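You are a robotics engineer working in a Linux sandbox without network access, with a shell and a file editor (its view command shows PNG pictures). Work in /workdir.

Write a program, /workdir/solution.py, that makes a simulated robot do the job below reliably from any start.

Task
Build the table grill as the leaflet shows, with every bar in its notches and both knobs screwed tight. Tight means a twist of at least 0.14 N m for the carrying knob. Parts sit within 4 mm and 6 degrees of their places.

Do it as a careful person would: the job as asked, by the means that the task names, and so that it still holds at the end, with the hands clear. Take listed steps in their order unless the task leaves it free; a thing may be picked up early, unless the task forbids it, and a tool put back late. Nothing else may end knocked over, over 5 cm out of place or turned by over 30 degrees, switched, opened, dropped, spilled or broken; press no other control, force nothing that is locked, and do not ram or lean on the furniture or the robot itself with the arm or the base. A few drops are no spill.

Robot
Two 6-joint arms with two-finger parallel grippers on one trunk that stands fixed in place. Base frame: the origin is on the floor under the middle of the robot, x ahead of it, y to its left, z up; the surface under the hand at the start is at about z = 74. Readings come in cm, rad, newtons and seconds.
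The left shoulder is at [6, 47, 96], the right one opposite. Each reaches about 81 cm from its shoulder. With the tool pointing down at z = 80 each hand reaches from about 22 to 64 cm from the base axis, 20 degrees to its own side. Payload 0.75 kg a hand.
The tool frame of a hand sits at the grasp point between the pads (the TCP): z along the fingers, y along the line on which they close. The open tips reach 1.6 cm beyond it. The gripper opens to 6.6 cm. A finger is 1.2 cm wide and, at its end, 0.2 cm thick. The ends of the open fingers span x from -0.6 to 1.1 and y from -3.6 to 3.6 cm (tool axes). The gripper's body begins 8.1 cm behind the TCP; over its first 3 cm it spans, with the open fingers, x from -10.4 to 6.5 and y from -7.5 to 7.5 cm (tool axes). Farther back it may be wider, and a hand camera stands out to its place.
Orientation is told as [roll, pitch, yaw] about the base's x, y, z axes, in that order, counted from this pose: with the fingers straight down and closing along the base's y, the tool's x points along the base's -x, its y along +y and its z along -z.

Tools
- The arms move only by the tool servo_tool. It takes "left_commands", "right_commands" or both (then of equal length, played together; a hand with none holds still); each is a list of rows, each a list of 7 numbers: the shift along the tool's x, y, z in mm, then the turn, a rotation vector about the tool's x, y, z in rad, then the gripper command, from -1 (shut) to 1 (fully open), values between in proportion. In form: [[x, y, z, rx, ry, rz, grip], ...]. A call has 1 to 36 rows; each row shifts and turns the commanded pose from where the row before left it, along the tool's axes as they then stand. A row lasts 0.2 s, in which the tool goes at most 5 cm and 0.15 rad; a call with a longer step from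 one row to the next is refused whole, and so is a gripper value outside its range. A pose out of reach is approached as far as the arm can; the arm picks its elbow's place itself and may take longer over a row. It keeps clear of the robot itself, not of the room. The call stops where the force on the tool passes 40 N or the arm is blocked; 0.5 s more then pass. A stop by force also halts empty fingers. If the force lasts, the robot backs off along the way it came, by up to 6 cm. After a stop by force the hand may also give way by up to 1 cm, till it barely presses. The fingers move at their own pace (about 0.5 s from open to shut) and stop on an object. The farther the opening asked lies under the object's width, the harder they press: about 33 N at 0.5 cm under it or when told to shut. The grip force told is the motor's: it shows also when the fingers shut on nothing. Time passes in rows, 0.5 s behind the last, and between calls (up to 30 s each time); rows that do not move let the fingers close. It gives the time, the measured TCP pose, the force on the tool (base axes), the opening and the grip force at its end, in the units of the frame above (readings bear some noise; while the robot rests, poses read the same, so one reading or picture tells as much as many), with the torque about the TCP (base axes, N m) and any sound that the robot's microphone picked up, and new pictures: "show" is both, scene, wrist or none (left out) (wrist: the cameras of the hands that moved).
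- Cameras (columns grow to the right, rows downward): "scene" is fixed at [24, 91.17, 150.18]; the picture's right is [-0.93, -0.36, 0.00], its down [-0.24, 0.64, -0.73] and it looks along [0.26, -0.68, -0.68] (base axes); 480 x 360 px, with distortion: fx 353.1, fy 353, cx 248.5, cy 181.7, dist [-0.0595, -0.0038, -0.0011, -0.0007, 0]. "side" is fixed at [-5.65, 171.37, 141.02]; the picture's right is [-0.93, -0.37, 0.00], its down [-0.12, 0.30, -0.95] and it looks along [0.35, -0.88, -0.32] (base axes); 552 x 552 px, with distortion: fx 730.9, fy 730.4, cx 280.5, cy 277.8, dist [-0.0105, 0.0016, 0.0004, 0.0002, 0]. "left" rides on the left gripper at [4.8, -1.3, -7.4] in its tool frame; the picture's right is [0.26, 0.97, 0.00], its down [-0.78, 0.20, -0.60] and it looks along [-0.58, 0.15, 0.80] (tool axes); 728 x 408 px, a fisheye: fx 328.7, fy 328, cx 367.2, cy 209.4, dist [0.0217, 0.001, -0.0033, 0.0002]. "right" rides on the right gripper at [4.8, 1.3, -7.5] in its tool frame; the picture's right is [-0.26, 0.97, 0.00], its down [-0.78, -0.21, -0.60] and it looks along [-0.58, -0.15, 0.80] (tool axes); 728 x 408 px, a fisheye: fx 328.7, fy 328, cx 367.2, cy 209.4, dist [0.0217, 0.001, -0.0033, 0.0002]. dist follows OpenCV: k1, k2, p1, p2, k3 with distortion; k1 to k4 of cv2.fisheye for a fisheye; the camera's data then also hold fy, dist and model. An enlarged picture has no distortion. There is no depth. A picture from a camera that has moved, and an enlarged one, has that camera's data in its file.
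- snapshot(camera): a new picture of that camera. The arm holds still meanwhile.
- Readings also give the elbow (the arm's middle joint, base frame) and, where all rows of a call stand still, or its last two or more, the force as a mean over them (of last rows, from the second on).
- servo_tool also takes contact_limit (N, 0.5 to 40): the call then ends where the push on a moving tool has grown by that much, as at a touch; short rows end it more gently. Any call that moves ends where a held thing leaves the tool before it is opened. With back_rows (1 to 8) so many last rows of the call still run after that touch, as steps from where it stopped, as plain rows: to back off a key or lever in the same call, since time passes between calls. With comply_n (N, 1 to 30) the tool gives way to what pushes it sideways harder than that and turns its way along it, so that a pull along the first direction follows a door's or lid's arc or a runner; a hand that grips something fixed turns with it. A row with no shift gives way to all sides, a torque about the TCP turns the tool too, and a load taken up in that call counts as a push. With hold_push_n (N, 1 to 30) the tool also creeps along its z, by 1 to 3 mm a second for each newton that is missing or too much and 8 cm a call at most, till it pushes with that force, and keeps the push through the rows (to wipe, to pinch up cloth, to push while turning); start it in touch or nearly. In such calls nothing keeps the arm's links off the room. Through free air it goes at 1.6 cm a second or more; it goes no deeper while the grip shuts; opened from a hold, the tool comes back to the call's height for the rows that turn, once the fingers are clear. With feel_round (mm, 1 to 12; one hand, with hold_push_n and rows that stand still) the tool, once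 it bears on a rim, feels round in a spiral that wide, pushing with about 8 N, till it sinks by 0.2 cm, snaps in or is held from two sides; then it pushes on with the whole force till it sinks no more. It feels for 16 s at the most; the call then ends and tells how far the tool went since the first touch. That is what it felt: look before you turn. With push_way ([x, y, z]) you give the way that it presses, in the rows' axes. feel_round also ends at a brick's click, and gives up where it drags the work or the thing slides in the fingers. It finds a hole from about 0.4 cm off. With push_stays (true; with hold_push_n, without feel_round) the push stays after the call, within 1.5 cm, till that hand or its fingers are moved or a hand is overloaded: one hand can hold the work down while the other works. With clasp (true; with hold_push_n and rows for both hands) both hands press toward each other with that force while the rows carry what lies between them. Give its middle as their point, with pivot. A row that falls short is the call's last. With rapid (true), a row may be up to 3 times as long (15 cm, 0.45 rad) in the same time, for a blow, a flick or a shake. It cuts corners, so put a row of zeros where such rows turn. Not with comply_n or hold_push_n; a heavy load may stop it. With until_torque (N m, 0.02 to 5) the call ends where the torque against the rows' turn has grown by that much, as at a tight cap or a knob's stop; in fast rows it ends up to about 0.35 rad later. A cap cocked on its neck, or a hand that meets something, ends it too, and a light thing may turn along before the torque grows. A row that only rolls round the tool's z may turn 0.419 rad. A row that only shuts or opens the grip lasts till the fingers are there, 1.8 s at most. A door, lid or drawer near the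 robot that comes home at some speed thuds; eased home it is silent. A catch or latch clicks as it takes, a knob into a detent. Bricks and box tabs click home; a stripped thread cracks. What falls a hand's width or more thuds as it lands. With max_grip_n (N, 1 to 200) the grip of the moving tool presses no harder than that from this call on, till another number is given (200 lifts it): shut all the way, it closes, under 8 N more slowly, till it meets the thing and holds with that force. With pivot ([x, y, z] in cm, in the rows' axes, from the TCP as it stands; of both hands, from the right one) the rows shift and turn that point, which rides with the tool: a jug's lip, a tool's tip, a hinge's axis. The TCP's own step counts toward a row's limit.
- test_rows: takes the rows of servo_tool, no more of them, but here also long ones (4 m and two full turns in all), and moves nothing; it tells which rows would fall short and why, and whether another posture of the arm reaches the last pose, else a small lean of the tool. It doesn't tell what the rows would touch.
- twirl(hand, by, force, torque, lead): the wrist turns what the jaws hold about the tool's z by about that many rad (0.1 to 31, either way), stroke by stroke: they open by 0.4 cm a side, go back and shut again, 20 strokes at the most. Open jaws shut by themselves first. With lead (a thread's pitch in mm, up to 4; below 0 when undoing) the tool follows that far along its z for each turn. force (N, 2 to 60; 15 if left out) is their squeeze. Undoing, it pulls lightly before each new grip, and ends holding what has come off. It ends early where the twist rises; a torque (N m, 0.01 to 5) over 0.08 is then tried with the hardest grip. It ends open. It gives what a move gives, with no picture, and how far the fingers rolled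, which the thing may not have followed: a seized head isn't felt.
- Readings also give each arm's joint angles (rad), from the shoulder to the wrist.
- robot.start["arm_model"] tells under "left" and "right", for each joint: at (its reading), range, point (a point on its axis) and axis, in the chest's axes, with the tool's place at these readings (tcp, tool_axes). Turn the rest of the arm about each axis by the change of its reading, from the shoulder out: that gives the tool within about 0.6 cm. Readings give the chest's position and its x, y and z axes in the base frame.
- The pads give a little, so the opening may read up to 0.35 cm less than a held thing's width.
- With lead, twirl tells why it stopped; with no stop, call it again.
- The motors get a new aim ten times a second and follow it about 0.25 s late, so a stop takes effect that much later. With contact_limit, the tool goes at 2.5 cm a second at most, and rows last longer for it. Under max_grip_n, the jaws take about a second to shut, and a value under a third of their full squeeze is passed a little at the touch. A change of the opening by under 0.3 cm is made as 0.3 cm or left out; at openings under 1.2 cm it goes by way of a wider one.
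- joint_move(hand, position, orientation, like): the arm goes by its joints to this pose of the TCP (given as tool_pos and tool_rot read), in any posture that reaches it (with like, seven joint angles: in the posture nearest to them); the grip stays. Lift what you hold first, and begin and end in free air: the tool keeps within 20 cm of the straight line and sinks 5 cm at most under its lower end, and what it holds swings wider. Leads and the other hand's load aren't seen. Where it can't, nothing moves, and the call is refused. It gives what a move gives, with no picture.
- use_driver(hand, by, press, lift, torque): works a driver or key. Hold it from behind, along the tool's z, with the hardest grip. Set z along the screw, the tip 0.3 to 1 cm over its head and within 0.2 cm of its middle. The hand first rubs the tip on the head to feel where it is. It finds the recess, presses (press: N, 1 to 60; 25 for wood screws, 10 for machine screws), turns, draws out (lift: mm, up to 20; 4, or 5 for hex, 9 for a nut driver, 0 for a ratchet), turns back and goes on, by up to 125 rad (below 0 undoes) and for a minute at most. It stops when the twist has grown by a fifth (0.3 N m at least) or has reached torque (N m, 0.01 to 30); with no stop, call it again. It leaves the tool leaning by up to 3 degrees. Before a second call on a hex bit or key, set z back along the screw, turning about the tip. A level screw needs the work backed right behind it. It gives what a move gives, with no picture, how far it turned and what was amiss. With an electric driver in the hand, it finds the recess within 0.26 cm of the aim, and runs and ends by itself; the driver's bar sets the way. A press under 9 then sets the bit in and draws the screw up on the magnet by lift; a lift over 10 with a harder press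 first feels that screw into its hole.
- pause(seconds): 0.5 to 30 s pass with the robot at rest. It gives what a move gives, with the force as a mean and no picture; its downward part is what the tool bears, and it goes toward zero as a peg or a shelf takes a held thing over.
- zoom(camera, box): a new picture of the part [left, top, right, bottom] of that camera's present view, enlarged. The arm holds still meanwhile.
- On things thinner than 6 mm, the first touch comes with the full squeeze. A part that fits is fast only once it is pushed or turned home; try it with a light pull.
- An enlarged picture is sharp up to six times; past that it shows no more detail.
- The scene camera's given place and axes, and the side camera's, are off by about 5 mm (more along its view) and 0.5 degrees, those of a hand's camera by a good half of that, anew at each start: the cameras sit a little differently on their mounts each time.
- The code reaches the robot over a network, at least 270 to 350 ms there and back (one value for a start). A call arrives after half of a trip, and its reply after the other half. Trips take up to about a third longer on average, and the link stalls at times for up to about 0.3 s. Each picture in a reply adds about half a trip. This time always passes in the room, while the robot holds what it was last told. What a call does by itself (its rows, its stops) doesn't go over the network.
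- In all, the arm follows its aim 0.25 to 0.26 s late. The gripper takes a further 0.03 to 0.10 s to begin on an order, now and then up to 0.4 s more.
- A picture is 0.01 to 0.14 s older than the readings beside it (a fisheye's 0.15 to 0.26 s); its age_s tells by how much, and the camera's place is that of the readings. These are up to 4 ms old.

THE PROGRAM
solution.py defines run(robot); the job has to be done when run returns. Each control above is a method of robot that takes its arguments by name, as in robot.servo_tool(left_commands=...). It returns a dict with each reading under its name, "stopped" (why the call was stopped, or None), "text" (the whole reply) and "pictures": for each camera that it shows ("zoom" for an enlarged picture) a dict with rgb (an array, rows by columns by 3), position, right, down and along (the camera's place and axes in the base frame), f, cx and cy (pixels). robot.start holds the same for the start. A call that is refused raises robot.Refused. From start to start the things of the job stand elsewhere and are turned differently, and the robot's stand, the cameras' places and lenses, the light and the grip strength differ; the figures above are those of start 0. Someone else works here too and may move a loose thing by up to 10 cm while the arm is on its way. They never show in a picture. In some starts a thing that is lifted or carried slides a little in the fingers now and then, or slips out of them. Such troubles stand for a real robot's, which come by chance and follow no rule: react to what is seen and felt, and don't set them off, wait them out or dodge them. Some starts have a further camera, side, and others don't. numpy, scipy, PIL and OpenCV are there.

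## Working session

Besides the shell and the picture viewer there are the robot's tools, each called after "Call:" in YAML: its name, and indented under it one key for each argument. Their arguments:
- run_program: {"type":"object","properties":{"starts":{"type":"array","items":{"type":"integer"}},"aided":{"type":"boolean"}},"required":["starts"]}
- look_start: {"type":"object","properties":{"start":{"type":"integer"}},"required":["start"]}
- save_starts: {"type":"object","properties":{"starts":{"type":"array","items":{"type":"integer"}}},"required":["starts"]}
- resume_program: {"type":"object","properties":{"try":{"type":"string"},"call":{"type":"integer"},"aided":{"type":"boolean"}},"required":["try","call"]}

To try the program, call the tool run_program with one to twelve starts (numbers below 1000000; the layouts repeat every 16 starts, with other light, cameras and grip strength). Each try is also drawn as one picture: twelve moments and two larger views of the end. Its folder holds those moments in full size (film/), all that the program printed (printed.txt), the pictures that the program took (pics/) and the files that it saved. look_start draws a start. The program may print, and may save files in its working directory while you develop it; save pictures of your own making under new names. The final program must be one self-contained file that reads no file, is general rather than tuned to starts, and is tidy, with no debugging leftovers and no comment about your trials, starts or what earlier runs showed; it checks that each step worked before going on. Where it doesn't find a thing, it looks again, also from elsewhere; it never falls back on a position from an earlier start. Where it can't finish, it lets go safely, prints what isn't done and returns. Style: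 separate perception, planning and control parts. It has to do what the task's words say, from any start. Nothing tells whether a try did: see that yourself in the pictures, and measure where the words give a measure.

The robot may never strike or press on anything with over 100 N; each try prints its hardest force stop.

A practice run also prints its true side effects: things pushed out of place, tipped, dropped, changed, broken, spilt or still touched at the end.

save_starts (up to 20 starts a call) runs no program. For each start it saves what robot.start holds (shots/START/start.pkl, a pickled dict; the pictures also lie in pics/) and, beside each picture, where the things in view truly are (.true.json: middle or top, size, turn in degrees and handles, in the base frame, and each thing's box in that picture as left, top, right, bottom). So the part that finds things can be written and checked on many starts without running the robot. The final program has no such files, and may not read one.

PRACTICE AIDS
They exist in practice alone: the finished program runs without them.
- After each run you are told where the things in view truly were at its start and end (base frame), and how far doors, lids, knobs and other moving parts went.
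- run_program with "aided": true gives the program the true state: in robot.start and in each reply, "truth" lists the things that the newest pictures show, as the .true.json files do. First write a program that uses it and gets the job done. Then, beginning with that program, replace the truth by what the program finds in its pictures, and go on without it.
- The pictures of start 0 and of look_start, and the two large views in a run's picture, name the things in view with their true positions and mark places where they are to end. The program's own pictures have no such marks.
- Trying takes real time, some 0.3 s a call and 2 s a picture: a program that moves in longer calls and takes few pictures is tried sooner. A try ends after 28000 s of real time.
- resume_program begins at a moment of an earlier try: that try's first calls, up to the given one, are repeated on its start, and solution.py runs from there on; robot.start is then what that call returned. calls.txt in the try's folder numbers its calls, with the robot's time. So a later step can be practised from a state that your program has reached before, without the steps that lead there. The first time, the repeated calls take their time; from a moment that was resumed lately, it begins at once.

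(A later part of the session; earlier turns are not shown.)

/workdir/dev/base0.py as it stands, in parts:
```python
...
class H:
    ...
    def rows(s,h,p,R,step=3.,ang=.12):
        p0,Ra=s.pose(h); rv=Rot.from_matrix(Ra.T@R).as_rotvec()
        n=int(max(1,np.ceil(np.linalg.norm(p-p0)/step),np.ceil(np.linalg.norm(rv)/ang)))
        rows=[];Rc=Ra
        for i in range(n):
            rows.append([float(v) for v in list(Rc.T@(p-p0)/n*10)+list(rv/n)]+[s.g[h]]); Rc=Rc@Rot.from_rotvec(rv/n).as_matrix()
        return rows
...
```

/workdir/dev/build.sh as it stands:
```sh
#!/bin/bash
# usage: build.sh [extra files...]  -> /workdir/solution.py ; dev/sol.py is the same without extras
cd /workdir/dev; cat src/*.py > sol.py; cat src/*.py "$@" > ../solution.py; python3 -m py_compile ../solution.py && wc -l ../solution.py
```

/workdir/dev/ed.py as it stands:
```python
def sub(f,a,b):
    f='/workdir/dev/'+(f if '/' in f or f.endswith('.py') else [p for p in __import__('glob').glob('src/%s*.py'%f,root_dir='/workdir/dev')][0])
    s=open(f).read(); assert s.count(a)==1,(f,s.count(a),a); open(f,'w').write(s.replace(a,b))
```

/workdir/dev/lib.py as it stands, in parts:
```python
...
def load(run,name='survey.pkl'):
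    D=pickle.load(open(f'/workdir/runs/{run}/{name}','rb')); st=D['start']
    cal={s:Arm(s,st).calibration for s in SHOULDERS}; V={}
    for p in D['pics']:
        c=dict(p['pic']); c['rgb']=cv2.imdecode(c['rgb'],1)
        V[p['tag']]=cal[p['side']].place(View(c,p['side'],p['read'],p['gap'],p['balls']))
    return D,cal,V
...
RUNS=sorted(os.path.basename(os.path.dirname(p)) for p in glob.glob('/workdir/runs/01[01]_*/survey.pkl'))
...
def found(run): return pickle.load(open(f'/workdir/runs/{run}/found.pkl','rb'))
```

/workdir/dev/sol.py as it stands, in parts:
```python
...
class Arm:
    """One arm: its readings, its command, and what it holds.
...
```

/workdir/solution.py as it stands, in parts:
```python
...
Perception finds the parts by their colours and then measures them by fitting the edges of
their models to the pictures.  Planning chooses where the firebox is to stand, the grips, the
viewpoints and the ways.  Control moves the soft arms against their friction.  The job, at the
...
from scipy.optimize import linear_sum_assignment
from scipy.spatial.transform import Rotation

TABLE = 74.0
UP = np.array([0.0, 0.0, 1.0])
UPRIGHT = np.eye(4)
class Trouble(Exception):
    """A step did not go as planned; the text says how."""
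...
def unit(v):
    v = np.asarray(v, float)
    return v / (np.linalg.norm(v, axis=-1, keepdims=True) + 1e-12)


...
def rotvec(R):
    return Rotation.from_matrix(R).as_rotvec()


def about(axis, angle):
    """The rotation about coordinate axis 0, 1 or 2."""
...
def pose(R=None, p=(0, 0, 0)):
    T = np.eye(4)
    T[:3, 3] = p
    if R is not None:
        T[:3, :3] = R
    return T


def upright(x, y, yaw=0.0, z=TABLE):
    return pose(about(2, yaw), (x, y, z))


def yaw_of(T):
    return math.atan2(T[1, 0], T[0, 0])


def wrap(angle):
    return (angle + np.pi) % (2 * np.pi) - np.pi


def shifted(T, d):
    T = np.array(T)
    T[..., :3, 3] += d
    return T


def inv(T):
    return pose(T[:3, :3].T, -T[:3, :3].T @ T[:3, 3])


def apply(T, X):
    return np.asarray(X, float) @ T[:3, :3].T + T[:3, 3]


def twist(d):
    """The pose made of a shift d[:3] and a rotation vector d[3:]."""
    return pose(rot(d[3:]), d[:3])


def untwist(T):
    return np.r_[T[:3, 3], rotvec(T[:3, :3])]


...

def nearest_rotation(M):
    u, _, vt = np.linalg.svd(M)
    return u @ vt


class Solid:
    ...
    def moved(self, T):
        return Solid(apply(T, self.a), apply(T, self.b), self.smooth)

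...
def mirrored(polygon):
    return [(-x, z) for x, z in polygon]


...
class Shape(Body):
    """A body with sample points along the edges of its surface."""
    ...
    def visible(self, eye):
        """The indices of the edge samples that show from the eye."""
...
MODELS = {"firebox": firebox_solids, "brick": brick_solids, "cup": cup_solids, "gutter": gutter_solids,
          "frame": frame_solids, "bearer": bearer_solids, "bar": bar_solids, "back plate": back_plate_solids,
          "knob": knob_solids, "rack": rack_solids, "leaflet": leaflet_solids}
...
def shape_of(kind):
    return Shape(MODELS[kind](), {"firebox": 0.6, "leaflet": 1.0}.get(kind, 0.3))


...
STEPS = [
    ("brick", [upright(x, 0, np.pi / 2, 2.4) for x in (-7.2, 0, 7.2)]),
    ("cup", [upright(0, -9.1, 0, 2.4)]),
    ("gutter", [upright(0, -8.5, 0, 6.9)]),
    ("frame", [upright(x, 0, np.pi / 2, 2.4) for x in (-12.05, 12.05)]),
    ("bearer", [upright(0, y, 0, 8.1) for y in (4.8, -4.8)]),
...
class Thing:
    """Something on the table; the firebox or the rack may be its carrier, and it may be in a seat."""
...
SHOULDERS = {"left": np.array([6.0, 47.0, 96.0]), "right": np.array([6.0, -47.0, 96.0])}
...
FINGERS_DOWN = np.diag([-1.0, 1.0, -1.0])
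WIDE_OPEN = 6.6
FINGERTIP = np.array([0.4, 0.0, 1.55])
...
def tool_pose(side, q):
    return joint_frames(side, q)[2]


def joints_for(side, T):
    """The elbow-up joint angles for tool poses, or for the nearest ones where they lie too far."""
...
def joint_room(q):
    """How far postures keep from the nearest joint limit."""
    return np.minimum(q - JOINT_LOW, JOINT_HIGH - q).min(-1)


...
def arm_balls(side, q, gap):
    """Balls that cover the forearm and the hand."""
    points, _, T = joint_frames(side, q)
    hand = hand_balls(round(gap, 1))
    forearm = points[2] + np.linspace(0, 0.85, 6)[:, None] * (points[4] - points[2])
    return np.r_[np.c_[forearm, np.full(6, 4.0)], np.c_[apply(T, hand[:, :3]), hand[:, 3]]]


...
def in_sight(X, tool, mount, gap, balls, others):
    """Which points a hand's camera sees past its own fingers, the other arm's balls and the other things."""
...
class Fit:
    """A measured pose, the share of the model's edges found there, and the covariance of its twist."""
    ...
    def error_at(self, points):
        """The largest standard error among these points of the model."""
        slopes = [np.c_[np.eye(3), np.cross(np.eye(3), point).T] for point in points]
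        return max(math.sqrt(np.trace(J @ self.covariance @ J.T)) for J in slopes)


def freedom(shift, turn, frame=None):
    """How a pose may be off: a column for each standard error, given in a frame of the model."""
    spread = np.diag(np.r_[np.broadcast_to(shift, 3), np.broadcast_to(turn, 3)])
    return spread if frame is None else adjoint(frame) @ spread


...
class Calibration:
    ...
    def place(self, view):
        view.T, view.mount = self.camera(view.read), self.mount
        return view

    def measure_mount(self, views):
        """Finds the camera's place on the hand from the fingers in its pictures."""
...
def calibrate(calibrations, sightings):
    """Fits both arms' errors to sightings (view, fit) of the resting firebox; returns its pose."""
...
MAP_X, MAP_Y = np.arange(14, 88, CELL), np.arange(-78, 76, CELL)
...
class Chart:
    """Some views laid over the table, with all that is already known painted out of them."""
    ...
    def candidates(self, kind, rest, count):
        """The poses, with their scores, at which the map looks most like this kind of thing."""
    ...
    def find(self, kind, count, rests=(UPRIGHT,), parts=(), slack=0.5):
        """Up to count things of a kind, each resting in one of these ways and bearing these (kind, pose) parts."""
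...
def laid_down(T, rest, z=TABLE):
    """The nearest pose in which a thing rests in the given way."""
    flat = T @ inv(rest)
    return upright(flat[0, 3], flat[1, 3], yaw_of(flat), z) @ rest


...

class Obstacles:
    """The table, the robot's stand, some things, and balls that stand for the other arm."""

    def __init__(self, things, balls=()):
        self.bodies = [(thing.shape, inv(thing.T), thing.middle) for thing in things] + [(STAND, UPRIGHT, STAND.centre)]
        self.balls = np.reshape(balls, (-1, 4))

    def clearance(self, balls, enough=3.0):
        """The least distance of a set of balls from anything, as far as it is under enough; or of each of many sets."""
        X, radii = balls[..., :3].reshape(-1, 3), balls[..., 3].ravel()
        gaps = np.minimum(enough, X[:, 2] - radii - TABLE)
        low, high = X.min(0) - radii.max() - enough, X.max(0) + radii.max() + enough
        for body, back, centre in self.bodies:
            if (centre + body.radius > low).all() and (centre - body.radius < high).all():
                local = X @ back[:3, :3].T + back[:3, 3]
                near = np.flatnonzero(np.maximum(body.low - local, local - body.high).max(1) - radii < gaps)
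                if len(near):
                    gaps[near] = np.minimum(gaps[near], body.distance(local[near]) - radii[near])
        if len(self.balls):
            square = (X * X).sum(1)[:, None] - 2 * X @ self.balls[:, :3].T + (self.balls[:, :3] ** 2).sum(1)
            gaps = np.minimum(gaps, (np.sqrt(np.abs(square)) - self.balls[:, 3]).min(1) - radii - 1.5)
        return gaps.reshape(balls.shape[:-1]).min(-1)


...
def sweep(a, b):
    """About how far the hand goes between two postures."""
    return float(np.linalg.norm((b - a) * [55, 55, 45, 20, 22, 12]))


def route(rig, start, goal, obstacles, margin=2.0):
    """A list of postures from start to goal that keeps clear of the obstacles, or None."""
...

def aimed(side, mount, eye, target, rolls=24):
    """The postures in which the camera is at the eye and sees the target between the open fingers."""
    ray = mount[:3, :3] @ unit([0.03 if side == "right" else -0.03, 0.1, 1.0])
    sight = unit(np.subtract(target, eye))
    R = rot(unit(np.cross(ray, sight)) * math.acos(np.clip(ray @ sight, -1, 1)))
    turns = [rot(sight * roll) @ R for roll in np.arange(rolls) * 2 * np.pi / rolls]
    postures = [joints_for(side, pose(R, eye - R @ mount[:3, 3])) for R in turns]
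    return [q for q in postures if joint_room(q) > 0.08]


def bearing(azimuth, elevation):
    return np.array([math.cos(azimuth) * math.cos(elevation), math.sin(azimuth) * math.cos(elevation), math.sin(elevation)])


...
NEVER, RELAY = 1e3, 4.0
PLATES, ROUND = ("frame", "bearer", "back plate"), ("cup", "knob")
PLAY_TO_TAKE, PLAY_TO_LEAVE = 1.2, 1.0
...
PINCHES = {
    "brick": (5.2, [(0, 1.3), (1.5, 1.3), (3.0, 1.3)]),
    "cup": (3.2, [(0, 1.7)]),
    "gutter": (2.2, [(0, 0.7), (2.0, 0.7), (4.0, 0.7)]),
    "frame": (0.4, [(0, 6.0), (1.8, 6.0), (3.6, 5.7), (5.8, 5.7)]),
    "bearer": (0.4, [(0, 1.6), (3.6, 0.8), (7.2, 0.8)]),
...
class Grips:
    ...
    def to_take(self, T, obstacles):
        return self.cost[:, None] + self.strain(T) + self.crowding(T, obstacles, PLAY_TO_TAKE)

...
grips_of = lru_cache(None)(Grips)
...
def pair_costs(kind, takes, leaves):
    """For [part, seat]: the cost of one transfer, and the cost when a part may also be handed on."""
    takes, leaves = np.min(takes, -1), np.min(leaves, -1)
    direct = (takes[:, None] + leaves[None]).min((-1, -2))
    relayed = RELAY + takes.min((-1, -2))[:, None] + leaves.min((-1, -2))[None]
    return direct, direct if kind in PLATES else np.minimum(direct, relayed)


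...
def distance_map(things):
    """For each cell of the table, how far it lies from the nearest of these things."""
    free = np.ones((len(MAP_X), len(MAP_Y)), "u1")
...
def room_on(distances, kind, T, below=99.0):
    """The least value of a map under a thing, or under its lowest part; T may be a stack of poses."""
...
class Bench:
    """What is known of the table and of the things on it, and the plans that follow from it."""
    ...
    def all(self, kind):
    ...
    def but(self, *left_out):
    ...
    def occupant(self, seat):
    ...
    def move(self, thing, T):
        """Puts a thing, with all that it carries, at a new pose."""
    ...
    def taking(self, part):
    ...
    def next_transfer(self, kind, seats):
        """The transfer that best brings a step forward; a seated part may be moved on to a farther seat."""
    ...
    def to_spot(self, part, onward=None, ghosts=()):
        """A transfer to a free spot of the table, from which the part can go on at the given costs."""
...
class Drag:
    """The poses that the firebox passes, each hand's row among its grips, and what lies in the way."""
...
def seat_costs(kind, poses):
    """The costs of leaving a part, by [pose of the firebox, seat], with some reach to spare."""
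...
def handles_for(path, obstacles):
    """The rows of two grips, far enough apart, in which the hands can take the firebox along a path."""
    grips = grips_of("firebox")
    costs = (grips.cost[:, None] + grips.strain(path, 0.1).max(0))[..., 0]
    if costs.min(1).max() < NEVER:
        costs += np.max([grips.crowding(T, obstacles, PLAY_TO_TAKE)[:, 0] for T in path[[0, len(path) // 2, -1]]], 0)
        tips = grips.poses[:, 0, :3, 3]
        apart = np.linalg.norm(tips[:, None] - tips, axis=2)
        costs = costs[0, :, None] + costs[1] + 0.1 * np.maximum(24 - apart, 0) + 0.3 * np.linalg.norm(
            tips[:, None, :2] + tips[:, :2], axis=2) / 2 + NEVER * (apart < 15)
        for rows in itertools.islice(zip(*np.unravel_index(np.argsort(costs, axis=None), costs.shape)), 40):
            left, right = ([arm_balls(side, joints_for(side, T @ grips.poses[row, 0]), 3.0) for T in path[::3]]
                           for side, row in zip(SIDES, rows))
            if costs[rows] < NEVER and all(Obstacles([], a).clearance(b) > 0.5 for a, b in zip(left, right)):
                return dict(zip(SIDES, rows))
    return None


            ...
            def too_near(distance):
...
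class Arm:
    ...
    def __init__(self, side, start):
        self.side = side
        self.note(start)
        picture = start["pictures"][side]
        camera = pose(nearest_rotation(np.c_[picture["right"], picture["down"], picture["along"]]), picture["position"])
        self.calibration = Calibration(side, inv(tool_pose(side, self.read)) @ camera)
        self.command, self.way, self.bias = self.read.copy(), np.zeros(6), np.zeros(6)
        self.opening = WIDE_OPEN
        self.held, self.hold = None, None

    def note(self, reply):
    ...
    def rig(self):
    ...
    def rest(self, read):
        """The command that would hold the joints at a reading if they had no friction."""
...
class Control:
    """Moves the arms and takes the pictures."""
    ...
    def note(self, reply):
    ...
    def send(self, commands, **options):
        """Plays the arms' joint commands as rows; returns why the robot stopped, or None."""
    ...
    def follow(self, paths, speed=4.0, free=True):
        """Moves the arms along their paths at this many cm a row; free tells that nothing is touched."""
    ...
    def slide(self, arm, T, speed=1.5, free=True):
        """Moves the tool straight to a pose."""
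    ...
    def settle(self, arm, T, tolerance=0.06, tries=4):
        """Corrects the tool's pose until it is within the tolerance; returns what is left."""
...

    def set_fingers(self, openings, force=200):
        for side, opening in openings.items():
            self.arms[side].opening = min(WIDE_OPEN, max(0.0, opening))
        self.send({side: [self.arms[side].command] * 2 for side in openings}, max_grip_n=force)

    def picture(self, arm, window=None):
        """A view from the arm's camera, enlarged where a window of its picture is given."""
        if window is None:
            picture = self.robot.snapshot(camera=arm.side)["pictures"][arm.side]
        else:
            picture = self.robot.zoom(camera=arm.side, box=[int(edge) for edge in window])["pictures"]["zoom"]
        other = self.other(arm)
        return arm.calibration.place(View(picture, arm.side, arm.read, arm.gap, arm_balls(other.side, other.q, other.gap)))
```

```bash
cd /workdir/dev && export OMP_NUM_THREADS=1 && cat > src/45_gauge.py <<'EOF'


# ======================================================================================
# Perception: the firebox, and a part against the grill
# ======================================================================================

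def sight_firebox(view, poses, slack):
    """The firebox in a view that is not yet calibrated, near one of the poses and either way round."""
    guesses = [T @ upright(0, 0, flip, 0) for T in poses for flip in (0, np.pi)]
    return max((fit(shape_of("firebox"), T, np.c_[freedom([slack, slack, 0.4], [0.02, 0.02, 0.05 * slack]),
                                                  freedom(0.15, 0.015, inv(T) @ view.T)], [view]) for T in guesses),
               key=lambda seen: seen.share)


def agreeing(sightings):
    """The sightings of the firebox that agree with most others on which side is its front."""
    fronts = np.array([seen.T[:3, 1] * seen.share for _, seen in sightings])
    lead = fronts[(fronts @ fronts.sum(0)).argmax()]
    return [sighting for sighting, front in zip(sightings, fronts) if front @ lead > 0]


def hold_freedom(hold, slack=1.0):
    """A held part lies between the pads, but may have slid along them and swung."""
    return freedom([0.25 * slack, 0.1, 0.25 * slack], [0.02, 0.04 * slack, 0.015], inv(hold) @ pose(None, FINGERTIP))


def misplacement(part, T):
    """How far a part is from a pose: at its middle, in height at its worst corner, and in angle."""
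    D = inv(T) @ part.T
    if part.kind in ROUND or D[0, 0] < 0:
        D = D @ upright(0, 0, -yaw_of(D) if part.kind in ROUND else np.pi, 0)
    corners, centre = part.shape.corners, part.shape.centre
    return (np.linalg.norm(apply(D, centre) - centre), np.abs((apply(D, corners) - corners)[:, 2]).max(),
            np.linalg.norm(rotvec(D[:3, :3])))


class Gauge:
    """Measures against the grill as built so far, so that the errors of the arms cancel."""

    def __init__(self, bench):
        self.bench, self.built, self.grill = bench, [], shape_of("firebox")

    def anchor(self, view, part, slack=0.2):
        """The firebox as one view shows it; the part only stands in the way."""
        firebox = self.bench.firebox
        built = [(thing, id(thing.seat)) for thing in self.bench.but(part) if thing.seat is not None]
        if built != self.built:
            self.built, self.grill = built, Shape(firebox.shape.solids + [
                solid.moved(inv(firebox.T) @ thing.T) for thing, _ in built for solid in thing.shape.solids], 0.6)
        T = laid_down(firebox.T, UPRIGHT)
        free = np.c_[freedom([slack, slack, 0.1], [0.003, 0.003, slack / 20]), freedom(0.05, 0.004, inv(T) @ view.T)]
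        return fit(self.grill, T, free, [view], self.bench.but(firebox, *[thing for thing, _ in built]))

    def measure(self, part, free, near, far):
        """Fits a part in the far camera's view and then in the near one's, both set right by the grill."""
        anchors = [self.anchor(view, part) for view in (near, far)]
        if anchors[0].share > 0.3:
            self.bench.move(self.bench.firebox, anchors[0].T)
        far.T = self.bench.firebox.T @ inv(anchors[1].T) @ far.T
        best, floor = Fit(part.T), freedom(0.04, 0.003, pose(None, part.shape.centre))
        for view, anchor in zip((far, near), anchors[::-1]):
            seen = fit(part.shape, best.T, free, [view], self.bench.but(part))
            if anchor.share > 0.3 and seen.share > 0.35 and seen.count > 15:
                best, free = seen, np.linalg.cholesky(9 * seen.covariance + floor @ floor.T)
        return best
EOF
cat > src/55_views.py <<'EOF'


def information(thing, side, q, mount, gap, balls, others):
    """What the edges that a hand's camera would see of a thing tell about its pose."""
    tool, shape = tool_pose(side, q), thing.shape
    camera = inv(thing.T) @ tool @ mount
    index = shape.visible(camera[:3, 3])
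    x, y, z = apply(inv(camera), shape.points[index]).T
    index = index[(np.abs(x) < 1.2 * z) & (np.abs(y) < 0.6 * z)]
    index = index[in_sight(apply(thing.T, shape.points[index]), tool, mount, gap, balls, others)]
    rays = shape.points[index] - camera[:3, 3]
    normals = unit(np.cross(rays, shape.directions[index])) / np.linalg.norm(rays, axis=1, keepdims=True)
    J = np.c_[normals, np.cross(shape.points[index], normals)] / 0.008
    return J.T @ J


def viewpoints(side, mount, target, obstacles):
    """Free postures from which a hand's camera looks at a point."""
    for azimuth, elevation, distance in itertools.product(np.arange(0, 6.2, 0.35), (0.25, 0.5, 0.75, 1.05), (22, 30)):
        eye = target + distance * bearing(azimuth, elevation)
        if np.linalg.norm(eye - SHOULDERS[side]) < 70:
            natural = sorted(aimed(side, mount, eye, target, 16), key=lambda q: abs(q[3]) + abs(q[5]))
            yield from itertools.islice((q for q in natural[:4] if obstacles.clearance(arm_balls(side, q, WIDE_OPEN)) > 2.5), 1)


def best_viewpoint(watcher, worker, posture, part, firebox, things, obstacles):
    """The posture from which one arm best measures the part that the other holds in the given posture."""
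    width = PINCHES[part.kind][0]
    balls = arm_balls(worker.side, posture, width)
    known = np.diag([10.0] * 3 + [400.0] * 3) + 0.3 * information(
        part, worker.side, posture, worker.calibration.mount, width, (), things)
    corners = list(itertools.product(*np.c_[part.shape.low, part.shape.high]))
    marks = apply(firebox.T, firebox.shape.points[::12])
    mount = watcher.calibration.mount

    def doubt(q):
        total = known + information(part, watcher.side, q, mount, WIDE_OPEN, balls, things)
        shown = in_sight(marks, tool_pose(watcher.side, q), mount, WIDE_OPEN, balls, [part]).mean()
        return Fit(part.T, covariance=np.linalg.inv(total)).error_at(corners) / (0.2 + shown) * (1 + sweep(watcher.q, q) / 200)

    postures = list(viewpoints(watcher.side, mount, part.middle - UP, obstacles))
    if obstacles.clearance(arm_balls(watcher.side, watcher.q, WIDE_OPEN)) > 2.0:
        postures.append(watcher.q)
    if not postures:
        raise Trouble(f"there is no place from which to watch the {part.kind}")
    return min(postures, key=doubt)


def lookout(side, T, obstacles):
    """The posture from which the open hand looks at what it is going to grip at T."""
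    for back, up in ((8, 3), (8, 6), (10, 0), (4, 6), (12, 6), (4, 3)):
        q = joints_for(side, shifted(T, up * UP - back * T[:3, 2]))
        if joint_room(q) > 0.02 and obstacles.clearance(arm_balls(side, q, WIDE_OPEN)) > 1.0:
            return q
    raise Trouble("there is no room to look before gripping")
EOF
python3 - <<'EOF'
from ed import sub
sub('60','''        self.things, self.table = things, table
        self.firebox = self.all("firebox")[0]
''','''        self.things, self.table = things, table

    @property
    def firebox(self):
        return self.all("firebox")[0]
''')
sub('60','''PLATES, ROUND = ("frame", "bearer", "back plate"), ("cup", "knob")
''','')
sub('20','''RACK_SLOTS = [''','''PLATES, ROUND = ("frame", "bearer", "back plate"), ("cup", "knob")
RACK_SLOTS = [''')
sub('62','''    """The poses that the firebox passes, each hand's row among its grips, and what lies in the way."""
    path: np.ndarray
    rows: dict
    in_the_way: list
''','''    """The poses that the firebox passes, and each hand's row among its grips."""
    path: np.ndarray
    rows: dict
''')
sub('62','''def plan_drag(bench):''','''def too_near(distances, path):
    room = room_on(distances, "firebox", path)
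    return room.min() < min(1.5, room[0] - 0.1)


def plan_drag(bench):''')
sub('62','''            def too_near(distance):
                room = room_on(distance, "firebox", path)
                return room.min() < min(1.5, room[0] - 0.1)
            in_the_way = [thing for thing, distance in zip(loose, distances) if too_near(distance)]
''','''            in_the_way = [thing for thing, distance in zip(loose, distances) if too_near(distance, path)]
''')
sub('62','not too_near(free) and','not too_near(free, path) and')
sub('62','''Drag(path, rows, in_the_way)
    return plan
''','''Drag(path, rows)
    return plan


def next_errand(bench, path):
    """A transfer that is due before the drag: of a part that lies in the way, or out of its seat's reach."""
    grill = [Thing("firebox", path[-1])] + [Thing(kind, path[-1] @ seat) for kind, seats in STEPS for seat in seats]
    ghosts = grill + [Thing("firebox", T) for T in path[:-1:2]]
    for kind in ("knob", "cup", "gutter", "brick", "bar"):
        parts, leaves = bench.all(kind), seat_costs(kind, path[-1:])[0]
        blocking = [too_near(distance_map([part]), path) for part in parts]
        takes = [bench.taking(part) if blocks or kind not in ROUND else grips_of(kind).to_take(
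            part.T, Obstacles(bench.but(part, bench.firebox) + (grill if kind == "knob" else grill[:1])))
            for part, blocks in zip(parts, blocking)]
        direct, costs = pair_costs(kind, takes, leaves)
        for i, j in zip(*linear_sum_assignment(np.where(np.c_[blocking], costs.clip(RELAY), costs))):
            if blocking[i] or (kind in ROUND and direct[i, j] >= NEVER):
                plan = bench.to_spot(parts[i], leaves[j], ghosts) or (blocking[i] and bench.to_spot(parts[i], None, ghosts))
                if plan:
                    return plan
    return None
''')
sub('62','efforts = [1.0 +','efforts = [3.0 +')
sub('62','np.arange(-108, 109, 12)','np.arange(-104, 105, 8)')
sub('70','''    def set_fingers(self''','''    def relax(self, arms):
        """Takes the push out of the arms' commands."""
        for arm in arms:
            arm.way = np.zeros(6)
        self.send({arm.side: [arm.rest(arm.read)] * 2 for arm in arms})

    def set_fingers(self''')
EOF
cat > src/80_job.py <<'EOF'


# ======================================================================================
# The job
# ======================================================================================

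# Where the left camera stands and looks in the survey; the right one's are mirrored.
SURVEY = [((28, 48, 112), (45, 56)), ((40, 42, 112), (60, 50)), ((25, 32, 112), (38, 36)),
          ((40, 24, 112), (60, 28)), ((25, 16, 112), (36, 17)), ((27, 4, 114), (45, 0))]
# Views of the firebox for the calibration: azimuth from the shoulder, elevation, distance and roll.
ROUND_TRIP = [(0.7, 1.0, 30, -0.8), (0, 1.2, 32, 0.9), (-0.7, 0.9, 30, 0), (0, 0.75, 30, -1.2), (0.3, 1.1, 26, 1.6)]
PARKING = {side: joints_for(side, pose(FINGERS_DOWN, (30, shoulder[1], 106))) for side, shoulder in SHOULDERS.items()}
# How far a part goes down from where it first meets its seat.
DEPTH = {"brick": 0.6, "cup": 1.0, "gutter": 1.0, "frame": 2.6, "bearer": 1.8, "bar": 1.1, "back plate": 2.2, "knob": 1.2}
SQUEEZE = {"cup": 12}


class Job:
    def __init__(self, robot):
        self.control = Control(robot)
        self.arms = self.control.arms
        self.bench = Bench([], None)
        self.gauge = Gauge(self.bench)

    # ---- Moving about ------------------------------------------------------------------

    def obstacles(self, arm):
        other = self.control.other(arm)
        return Obstacles(self.bench.but(arm.held, other.held), other.rig.balls(other.q))

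    def make_room(self, arm, postures):
        """Sends the other arm aside if it is in the way of these postures."""
        other = self.control.other(arm)
        if Obstacles([], other.rig.balls(other.q)).distance_to_arm(np.concatenate([arm.rig.balls(q) for q in postures])) < 1.5:
            self.go(other, PARKING[other.side])

    def go(self, arm, q):
        """Takes an arm through free air to a posture."""
        if sweep(arm.q, q) < 0.3:
            return
        other = self.control.other(arm)
        way = route(arm.rig, arm.q, q, self.obstacles(arm))
        if way is None and other.held is None and sweep(other.q, PARKING[other.side]) > 3:
            aside = route(other.rig, other.q, PARKING[other.side], self.obstacles(other))
            if aside:
                self.control.follow({other.side: filled(aside)})
                way = route(arm.rig, arm.q, q, self.obstacles(arm))
        if way is None:
            raise Trouble(f"the {arm.side} arm finds no free way")
        self.control.follow({arm.side: filled(way)}, 3.0 if arm.held else 4.0)

    def open_wide(self, arm):
        if arm.opening < WIDE_OPEN:
            self.control.set_fingers({arm.side: WIDE_OPEN})

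    def look(self, arm, eye, target, roll=0.0):
        """A view from the eye at the target, or None where the arm cannot get there."""
        obstacles = self.obstacles(arm)
        postures = [q for q in aimed(arm.side, arm.calibration.mount, np.array(eye, float), np.array(target, float))
                    if tool_pose(arm.side, q)[2, 3] > TABLE + 15 and obstacles.clearance(arm_balls(arm.side, q, WIDE_OPEN)) > 2]
        if not postures:
            return None
        self.go(arm, min(postures, key=lambda q: abs(wrap(q[5] - q[0] - roll)) + 0.3 * abs(q[3])))
        self.open_wide(arm)
        return self.control.picture(arm)

    # ---- Finding everything ------------------------------------------------------------

    def survey(self):
        """Looks over the table, calibrates both arms on the firebox, and charts the things."""
        views, sightings = [], []
        calibrations = {side: arm.calibration for side, arm in self.arms.items()}
        for arm in self.arms.values():
            self.go(self.control.other(arm), PARKING[self.control.other(arm).side])
            sign = np.sign(SHOULDERS[arm.side][1])
            new = [self.look(arm, np.multiply(eye, (1, sign, 1)), (x, sign * y, TABLE)) for eye, (x, y) in SURVEY]
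            new = [view for view in new if view]
            arm.calibration.measure_mount(new[:4])
            chart = Chart([arm.calibration.place(view) for view in new][-3:], [], np.full((len(MAP_X), len(MAP_Y)), 9.0))
            guesses = chart.candidates("firebox", UPRIGHT, 3)
            seen = sight_firebox(new[-1], [T for score, T in guesses if score > 0.8 * guesses[0][0]], 1.2)
            sightings.append((new[-1], seen))
            T = calibrate(calibrations, agreeing(sightings))
            toward = SHOULDERS[arm.side] - T[:3, 3]
            for azimuth, elevation, distance, roll in ROUND_TRIP:
                target = T[:3, 3] + 3 * UP
                eye = target + distance * bearing(math.atan2(toward[1], toward[0]) + sign * azimuth, elevation)
                view = self.look(arm, eye, target, sign * roll)
                if view:
                    new.append(view)
                    sightings.append((view, sight_firebox(view, [T], 0.8)))
                    T = self.calibrate(sightings)
            views += new
        chart = Chart([calibrations[view.side].place(view) for view in views], [Thing("firebox", T)])
        chart.find("leaflet", 1, slack=1.0)
        chart.find("rack", 1, parts=RACK_SLOTS, slack=1.0)
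        for kind, seats in sorted(STEPS, key=lambda step: step[0] == "gutter"):
            if kind not in PLATES:
                chart.find(kind, len(seats))
        self.bench.things, self.bench.table = chart.known, chart.table

    # ---- Taking and leaving ------------------------------------------------------------

    def reach_for(self, arm, thing, grip, width):
        """Measures a thing from close by and sets the open fingers round it."""
        T = thing.T @ grip
        self.make_room(arm, [joints_for(arm.side, shifted(T, up * UP)) for up in (0, 10)])
        self.go(arm, lookout(arm.side, T, self.obstacles(arm)))
        self.open_wide(arm)
        self.locate(arm, thing)
        T = thing.T @ grip
        self.control.set_fingers({arm.side: width + PLAY_TO_TAKE})
        self.go(arm, joints_for(arm.side, shifted(T, 4 * UP)))
        self.control.slide(arm, shifted(T, 2 * UP))
        self.control.settle(arm, shifted(T, 2 * UP), 0.15)
        self.control.slide(arm, T, 1.0)
        if self.control.settle(arm, T, 0.12, 2) > 0.4:
            raise Trouble(f"the fingers do not get round the {thing.kind}")

    def locate(self, arm, thing):
        view = self.control.picture(arm)
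        lean = 0.03 if thing.kind in PLATES else 0.006
        free = freedom([0.4, 0.4, 0.25], [lean, 0.006, 0.3 / max(thing.shape.radius, 5.0)], pose(None, thing.shape.centre))
        seen = fit(thing.shape, thing.T, free, [view], self.bench.but(thing), 3)
        if seen.share < 0.35:
            raise Trouble(f"the {thing.kind} is not where it was")
        self.bench.move(thing, seen.T)
        return seen

    def take(self, arm, part, grip):
        width = PINCHES[part.kind][0]
        self.reach_for(arm, part, grip, width)
        hold = inv(arm.T) @ part.T
        self.control.set_fingers({arm.side: 0.0}, SQUEEZE.get(part.kind, 200))
        if not width - 0.45 < arm.gap < width + 0.3:
            raise Trouble(f"the fingers missed the {part.kind}")
        rise = 2.5 + (DEPTH[part.kind] if part.seat is not None else 1.4 if part.carrier else 0.0)
        arm.held, arm.hold = part, twist(untwist(hold @ grip) * [1, 0, 1, 0, 1, 0]) @ inv(grip)
        part.carrier = part.seat = None
        self.control.slide(arm, shifted(arm.T, rise * UP), 1.0)

    def let_go(self, arm):
        part, T = arm.held, arm.T
        arm.held = None
        self.control.set_fingers({arm.side: PINCHES[part.kind][0] + PLAY_TO_LEAVE})
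        self.control.slide(arm, shifted(T, 4 * UP), 1.0)

    def put_on_table(self, arm, goal):
        part, T = arm.held, goal @ inv(arm.hold)
        self.make_room(arm, [joints_for(arm.side, shifted(T, up * UP)) for up in (0, 8)])
        self.go(arm, joints_for(arm.side, shifted(T, 3 * UP)))
        self.control.slide(arm, shifted(T, 0.8 * UP))
        self.control.slide(arm, shifted(T, -0.6 * UP), 0.5, free=False)
        self.let_go(arm)
        part.T = laid_down(part.T, UPRIGHT)

    # ---- Seating -----------------------------------------------------------------------

    def measure(self, arm, part, free):
        """Measures a part by the grill with both cameras; the arm is the one beside it."""
        watcher = self.control.other(arm)
        far = self.control.picture(watcher, window(watcher, part))
        return self.gauge.measure(part, free, self.control.picture(arm), far)

    def measure_held(self, arm):
        part = arm.held
        for slack in (1.0, 3.0):
            seen = self.measure(arm, part, hold_freedom(arm.hold, slack))
            if seen.share:
                part.T, arm.hold = seen.T, inv(arm.T) @ seen.T
                return
        raise Trouble(f"the {part.kind} is not seen in the hand")

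    def seated(self, part, seat):
        middle, height, angle = misplacement(part, self.bench.firebox.T @ seat)
        return middle < 0.28 and height < 0.3 and angle < 0.07

    def seat(self, arm, seat, turn):
        """Lowers the held part into its seat, guided by both cameras."""
        part, depth = arm.held, DEPTH[arm.held.kind]

        def tool_at(x, y, z):
            T = self.bench.firebox.T @ shifted(seat, (x, y, z)) @ turn @ inv(arm.hold)
            if joint_room(joints_for(arm.side, T)) < -0.1:
                raise Trouble(f"the {part.kind} has turned too far in the fingers")
            return T

        for attempt in range(4):
            hover = tool_at(0, 1.5 * (part.kind == "back plate"), depth + 2.0)
            if attempt:
                self.control.slide(arm, tool_at(0, 0, depth + 1.0), 1.0)
            else:
                self.go(arm, joints_for(arm.side, hover))
                self.measure_held(arm)
                self.control.slide(arm, tool_at(0, 0, depth + 2.0), 1.0)
            for _ in range(3):
                self.control.slide(arm, tool_at(0, 0, depth + 0.5), 1.0)
                self.control.settle(arm, tool_at(0, 0, depth + 0.5))
                self.measure_held(arm)
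                if misplacement(part, tool_at(0, 0, depth + 0.5) @ arm.hold)[0] < 0.12:
                    break
            self.control.slide(arm, tool_at(0, 0, -0.3), 0.5, free=False)
            if part.kind == "knob":
                return
            for radius in (0.15, 0.3):
                if (inv(self.bench.firebox.T @ seat) @ part.T)[2, 3] > 0.25:
                    circle = [(0, 0)] + [(radius * math.cos(a), radius * math.sin(a)) for a in np.arange(9) * np.pi / 4] + [(0, 0)]
                    self.control.follow({arm.side: [joints_for(arm.side, tool_at(x, y, -0.5)) for x, y in circle]}, 0.15, False)
            self.measure_held(arm)
            if self.seated(part, seat):
                return
        raise Trouble(f"the {part.kind} does not go into its seat")

    def confirm(self, arm, part):
        """Checks that a part which has been let go sits in its seat."""
        seen = self.measure(arm, part, freedom(0.15, 0.02, pose(None, part.shape.centre)))
        part.T = seen.T
        if not (seen.share and self.seated(part, part.seat)):
            part.seat = None
            raise Trouble(f"the {part.kind} did not stay in its seat")

    def carry_out(self, plan):
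        arm, part = self.arms[plan.side], plan.part
        if plan.seat is None:
            self.take(arm, part, plan.grip)
            self.put_on_table(arm, plan.goal)
            return
        watcher, turn = self.control.other(arm), inv(self.bench.firebox.T @ plan.seat) @ plan.goal
        entering = Thing(part.kind, shifted(plan.goal, (DEPTH[part.kind] + 0.5) * UP))
        postures = [joints_for(arm.side, shifted(T @ plan.grip, up * UP)) for T in (entering.T, part.T) for up in (0, 8)]
        busy = np.concatenate([arm_balls(arm.side, q, WIDE_OPEN) for q in postures + [arm.q]])
        viewpoint = best_viewpoint(watcher, arm, postures[0], entering, self.bench.firebox, self.bench.but(part),
                                   Obstacles(self.bench.things + [entering], busy))
        self.go(watcher, viewpoint)
        self.open_wide(watcher)
        self.take(arm, part, plan.grip)
        self.go(watcher, viewpoint)
        self.seat(arm, plan.seat, turn)
        if part.kind == "knob":
            self.screw(arm)
        self.let_go(arm)
        part.carrier, part.seat = self.bench.firebox, plan.seat
        self.confirm(arm, part)

    def screw(self, arm):
        reply = self.control.note(self.control.robot.twirl(hand=arm.side, by=25.0, force=15, torque=0.25, lead=1.0))
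        print(reply["text"])

    # ---- Bringing the firebox within reach -----------------------------------------------

    def drag(self, drag):
        firebox, grips, arms = self.bench.firebox, grips_of("firebox"), list(self.arms.values())
        for arm in arms:
            self.reach_for(arm, firebox, grips.poses[drag.rows[arm.side], 0], grips.width[drag.rows[arm.side]])
            if np.linalg.norm((firebox.T - drag.path[0])[:2, 3]) > 1.0:
                raise Trouble("the firebox has been moved")
        self.control.set_fingers({side: 0.0 for side in self.arms})
        holds = {arm.side: inv(drag.path[0]) @ arm.T for arm in arms}
        path = drag.path
        for _ in range(4):
            self.control.follow({side: [joints_for(side, T @ hold) for T in path] for side, hold in holds.items()}, 0.8, False)
            now = pose_between(*[[apply(T, FINGERTIP) for T in tools] for tools in (holds.values(), [arm.T for arm in arms])])
            self.bench.move(firebox, now)
            lag = drag.path[-1] @ inv(now)
            if np.linalg.norm(apply(lag @ now, firebox.shape.corners) - apply(now, firebox.shape.corners), axis=1).max() < 0.5:
                break
            path = [now, lag @ path[-1]]
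        self.control.relax(arms)
        self.control.set_fingers({side: grips.width[row] + PLAY_TO_TAKE for side, row in drag.rows.items()})
        self.control.follow({arm.side: [arm.q, joints_for(arm.side, shifted(arm.T, 4 * UP))] for arm in arms}, 1.0)
        self.go(arms[0], lookout(arms[0].side, now @ holds[arms[0].side], self.obstacles(arms[0])))
        self.open_wide(arms[0])
        self.locate(arms[0], firebox)

    def bring_firebox(self):
        for _ in range(3):
            drag = plan_drag(self.bench)
            if drag is None:
                return
            for _ in range(8):
                errand = next_errand(self.bench, drag.path)
                if errand is None:
                    break
                self.carry_out(errand)
            self.drag(drag)

    def build(self):
        self.survey()
        self.bring_firebox()
        for kind, seats in STEPS:
            while not all(self.bench.occupant(seat) for seat in seats):
                self.carry_out(self.bench.next_transfer(kind, seats))
        for arm in self.arms.values():
            self.go(arm, PARKING[arm.side])


def run(robot):
    Job(robot).build()
EOF
python3 - <<'EOF'
from ed import sub
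sub('80','''T = self.calibrate(sightings)''','''T = calibrate(calibrations, agreeing(sightings))''')
sub('80','''        if Obstacles([], other.rig.balls(other.q)).distance_to_arm(np.concatenate([arm.rig.balls(q) for q in postures])) < 1.5:
''','''        if ball_gaps(np.concatenate([arm.rig.balls(q) for q in postures]), other.rig.balls(other.q)).min() < 3.0:
''')
sub('50','''        if len(self.balls):
            square = (X * X).sum(1)[:, None] - 2 * X @ self.balls[:, :3].T + (self.balls[:, :3] ** 2).sum(1)
            gaps = np.minimum(gaps, (np.sqrt(np.abs(square)) - self.balls[:, 3]).min(1) - radii - 1.5)
''','''        if len(self.balls):
            gaps = np.minimum(gaps, ball_gaps(balls.reshape(-1, 4), self.balls) - 1.0)
''')
sub('50','''class Obstacles:''','''def ball_gaps(balls, others):
    """How far each of the balls lies from the nearest of the others."""
    return (cdist(balls[:, :3], others[:, :3]) - others[:, 3]).min(1) - balls[:, 3]


class Obstacles:''')
sub('50','''def aimed(''','''def filled(way):
    """A way of postures with more of them in between."""
    return [a + t * (b - a) for a, b in zip(way, way[1:]) for t in np.linspace(0, 1, 12)]


def aimed(''')
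sub('10','from scipy.spatial.transform','from scipy.spatial.distance import cdist\nfrom scipy.spatial.transform')
sub('10','''def nearest_rotation(''','''def pose_between(local, placed):
    """The pose on the table that takes two points of a thing to where they have got to."""
    (x0, y0, _), (x1, y1, _) = np.subtract(*local), np.subtract(*placed)
    R = about(2, math.atan2(y1, x1) - math.atan2(y0, x0))
    x, y, _ = np.mean(placed, 0) - R @ np.mean(local, 0)
    return pose(R, (x, y, TABLE))


def nearest_rotation(''')
sub('62','all(Obstacles([], a).clearance(b) > 0.5 for a, b in zip(left, right))','all(ball_gaps(a, b).min() > 3.0 for a, b in zip(left, right))')
sub('55','''def lookout(''','''def window(arm, part):
    """The part of an arm's picture that shows a part and enough of the grill round it."""
    x, y, z = apply(inv(arm.T @ arm.calibration.mount), part.shape.corners).T
    radius = np.hypot(x, y) + 1e-6
    pixels = np.c_[x, y] * (arm.focal * np.arctan2(radius, z) / radius)[:, None] + arm.picture_size / 2
    middle = (pixels.min(0) + pixels.max(0)) / 2
    half = np.minimum(np.maximum(np.ptp(pixels, axis=0) / 2 + 25, 140), arm.picture_size / 2)
    middle = np.clip(middle, half, arm.picture_size - half)
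    return np.r_[middle - half, middle + half]


def lookout(''')
sub('70','''        self.command, self.way, self.bias =''','''        self.focal, self.picture_size = picture["f"], np.array(picture["rgb"].shape[1::-1])
        self.command, self.way, self.bias =''')
EOF
cat > debug.py <<'EOF'


# ---------------- development add-on ----------------
import pickle, time, traceback, os
np.set_printoptions(precision=2, suppress=True, linewidth=200)
class Rec:
    def __init__(s, robot):
        s.robot, s.Refused, s.start, s.clock, s.truth, s.calls, s.pic, s.text = robot, robot.Refused, robot.start, robot.start['clock'], [], 0, None, ''
    def __getattr__(s, k):
        f = getattr(s.robot, k)
        def g(**kw):
            r = f(**kw); s.calls += 1; s.clock = r.get('clock', s.clock); s.text = r.get('text', '')
            if r.get('truth'): s.truth = r['truth']
            if k in ('snapshot', 'zoom'): s.pic = list(r['pictures'].values())[0]
            if r.get('stopped') or 'sound' in r or 'heard' in s.text: say('REPLY', k, r.get('stopped'), r.get('sound'))
            return r
        return g
R = J = None; LOG = []; MOVES = []; EVENTS = []; PICS = []
def say(*a, loud=False):
    line = '%4.0fs #%d ' % (R.clock, R.calls) + ' '.join(str(x) for x in a); LOG.append(line)
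    open('log.txt', 'a').write(line + '\n')
    if loud: print(line)
def mm(A, B, c=(0, 0, 0)):
    C = pose(None, c); d = untwist(inv(A @ C) @ B @ C); return '[%.1f %.1f %.1f | %.1f %.1f %.1f]' % (*(10 * d[:3]), *np.degrees(d[3:]))
def hook(cls, name):
    def deco(f):
        old = getattr(cls, name); setattr(cls, name, lambda self, *a, **k: f(old, self, *a, **k))
    return deco
def state():
    return [(t.kind, t.T.copy(), t.seat is not None) for t in J.bench.things]
@hook(Control, 'picture')
def _(old, self, arm, window=None):
    v = old(self, arm, window); v.n = len(PICS); p = dict(R.pic); p['rgb'] = cv2.imencode('.png', p['rgb'])[1]
    PICS.append(dict(pic=p, side=v.side, read=v.read, gap=arm.gap, balls=v.balls, T=v.T.copy(), mount=v.mount, things=state(), truth=R.truth, call=R.calls)); return v
@hook(Control, 'follow')
def _(old, self, paths, speed=4.0, free=True):
    b = {s: (self.arms[s].read.copy(), self.arms[s].bias.copy()) for s in paths}
    try: old(self, paths, speed, free)
    finally:
        for s in paths:
            a = self.arms[s]; MOVES.append(dict(side=s, before=b[s][0], bias=b[s][1], goal=paths[s][-1], q=a.q, read=a.read.copy(), u=a.command.copy(), way=a.way.copy(), free=free, held=a.held and a.held.kind, hold=a.hold, call=R.calls))
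            if not free: say('  pushed', s, 'off', (10 * (a.T[:3, 3] - tool_pose(s, paths[s][-1])[:3, 3])).round(1), mm(tool_pose(s, paths[s][-1]), a.T))
@hook(Control, 'settle')
def _(old, self, arm, T, *a):
    n = R.calls; left = old(self, arm, T, *a); say('  settle %.1fmm in %d' % (10 * left, R.calls - n)); return left
@hook(Control, 'set_fingers')
def _(old, self, openings, force=200):
    old(self, openings, force)
    if min(openings.values()) == 0: say('  closed', [self.arms[s].gap for s in openings])
_fit = fit; FITS = []
def fit(shape, T0, free, views, others=(), tries=2):
    seen = _fit(shape, T0, free, views, others, tries); FITS.append((getattr(views[0], 'n', -1), T0, seen, views[0].T.copy(), free)); return seen
@hook(Gauge, 'measure')
def _(old, self, part, free, near, far):
    FITS.clear(); T0 = part.T; before = state(); index = self.bench.things.index(part); best = old(self, part, free, near, far); c = part.shape.centre
    F = self.bench.firebox.T; seat = min((F @ s @ t for s in dict(STEPS)[part.kind] for t in grips_of(part.kind).turns), key=lambda T: np.linalg.norm((T - best.T)[:3] * [3, 3, 3, 1]))
    say('  gauge', near.n, far.n, 'anch %.2f/%d %.2f/%d' % tuple(x for f in FITS[:2] for x in (f[2].share, f[2].count)), *['%.2f/%d%s' % (f[2].share, f[2].count, mm(f[1], f[2].T, c)) for f in FITS[2:]], 'seat', mm(seat, best.T, c))
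    EVENTS.append(dict(what='gauge', kind=part.kind, index=index, near=near.n, far=far.n, fits=list(FITS), before=before, after=state(), best=best, free=free)); return best
@hook(Job, 'locate')
def _(old, self, arm, thing):
    FITS.clear(); before = state()
    try: return old(self, arm, thing)
    finally:
        for n, T0, seen, _, _ in FITS[:3]: say('  locate', n, thing.kind, '%.2f/%d' % (seen.share, seen.count), mm(T0, seen.T, thing.shape.centre))
        EVENTS.append(dict(what='locate', kind=thing.kind, index=self.bench.things.index(thing), fits=list(FITS), before=before, after=state()))
def checkpoint():
    pickle.dump(dict(arms=J.arms, things=J.bench.things, table=J.bench.table, seats=[[(i, j) for i, (k, ss) in enumerate(STEPS) for j, s in enumerate(ss) if s is t.seat] for t in J.bench.things]), open('state%d.pkl' % R.calls, 'wb'))
@hook(Job, 'carry_out')
def _(old, self, plan):
    g = plan.grip; checkpoint()
    say('==', plan.part.kind, plan.side, 'from', plan.part.T[:2, 3], 'to', 'seat' if plan.seat is not None else 'spot', (plan.goal if plan.seat is None else plan.seat)[:2, 3], 'tilt %.0f' % np.degrees(math.acos(min(1, -g[2, 2]))), 'tip', apply(g, FINGERTIP)); old(self, plan)
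@hook(Job, 'drag')
def _(old, self, drag):
    checkpoint(); say('== drag', drag.path[0][:2, 3], '%.0f' % np.degrees(yaw_of(drag.path[0])), '->', drag.path[-1][:2, 3], '%.0f' % np.degrees(yaw_of(drag.path[-1]))); old(self, drag); say('  dragged', mm(drag.path[-1], self.bench.firebox.T))
@hook(Job, 'survey')
def _(old, self):
    if RESUME and R.start['clock'] > 0:
        S = pickle.load(open(RESUME, 'rb')); self.arms.update(S['arms']); self.bench.things, self.bench.table = S['things'], S['table']
        for t, s in zip(S['things'], S['seats']): t.seat = STEPS[s[0][0]][1][s[0][1]] if s else None
        return
    old(self); say('survey', *['%s:%d' % (k, len(self.bench.all(k))) for k in MODELS if len(self.bench.all(k)) != dict((k, len(s)) for k, s in STEPS).get(k, 1)])
RESUME = None
def run(robot):
    global R, J
    R = Rec(robot); t0 = time.time()
    if not (RESUME and R.start['clock'] > 0): J = Job(R)
    else:
        J = Job.__new__(Job); J.control = Control.__new__(Control); J.control.robot = R; J.arms = J.control.arms = {}; J.bench = Bench([], None); J.gauge = Gauge(J.bench)
    try: J.build(); say('built', loud=True)
    except Exception as e:
        say('FAILED', repr(e), loud=True); say(traceback.format_exc(), loud=not isinstance(e, Trouble))
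    pickle.dump(dict(pics=PICS, moves=MOVES, events=EVENTS), open('debug.pkl', 'wb')); print('real %.0f s' % (time.time() - t0))
EOF
./build.sh debug.py; python3 -m pyflakes ../solution.py 2>/dev/null | head
```

```text
2065 ../solution.py
```

```bash
cd /workdir/dev && export OMP_NUM_THREADS=1 && cat > dry.py <<'EOF'
from lib import *
import traceback
class FakeControl(Control):
    def __init__(s,start,job): s.arms={k:Arm(k,start) for k in SHOULDERS}; s.job=job; s.worst=9; s.length=0
    def follow(s,paths,speed=4.,free=True):
        for side,p in paths.items():
            a=s.arms[side]; s.length+=sum(sweep(x,y) for x,y in zip(p,p[1:]))
            r=min(joint_room(q) for q in p)
            if r<-0.02: print('   joint room %.2f'%r,side,traceback.extract_stack()[-3].name)
            a.read=a.command=p[-1]
            if a.held: a.held.T=a.T@a.hold
    def relax(s,arms): pass
    def set_fingers(s,o,force=200):
        for side,g in o.items(): s.arms[side].opening=g; s.arms[side].gap=g if g else s.job.w
class Dry(Job):
    def __init__(s,run):
        D=pickle.load(open(f'/workdir/runs/{run}/survey.pkl','rb')); s.control=FakeControl(D['start'],s); s.arms=s.control.arms; s.found=found(run); s.bench=Bench([],None); s.log=[]
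    def survey(s):
        for a in s.arms.values(): a.read=PARKING[a.side]
        s.bench.things,s.bench.table=s.found
    def reach_for(s,arm,thing,grip,width): s.w=width; super().reach_for(arm,thing,grip,width)
    def locate(s,arm,thing): pass
    def measure_held(s,arm): arm.held.T=arm.T@arm.hold
    def seated(s,p,seat): return True
    def screw(s,arm): pass
    def confirm(s,arm,part): part.T=shifted(part.T,.3*UP)
    def drag(s,d): s.log.append('DRAG(%.0f,%.0f,%.0f)'%(*d.path[-1][:2,3],np.degrees(yaw_of(d.path[-1])))); super().drag(d)
    def carry_out(s,p):
        s.log.append('%s%s%s%.0f/%.0f'%(p.part.kind[:3],'' if p.seat is not None else '*',p.side[0].upper(),np.degrees(math.acos(min(1,-p.grip[2,2]))),abs(apply(p.grip,FINGERTIP)[0]))); super().carry_out(p)
if __name__=='__main__':
  for run in sys.argv[1:] or RUNS:
    t0=time.time(); j=Dry(run)
    try: j.build(); r='ok'
    except Trouble as e: r='TROUBLE '+str(e)+' '+str([f.name for f in traceback.extract_tb(e.__traceback__)][2:])
    print(run[4:],r,'%.0fs'%(time.time()-t0),'way %.0f'%j.control.length,*j.log,flush=True)
EOF
python3 dry.py 010_start3 2>&1 | tail -30
```

```text
start3 TROUBLE the left arm finds no free way ['carry_out', 'carry_out', 'seat', 'go'] 9s way 541 kno*L10/1 DRAG(38,0,-81) briL0/0
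```

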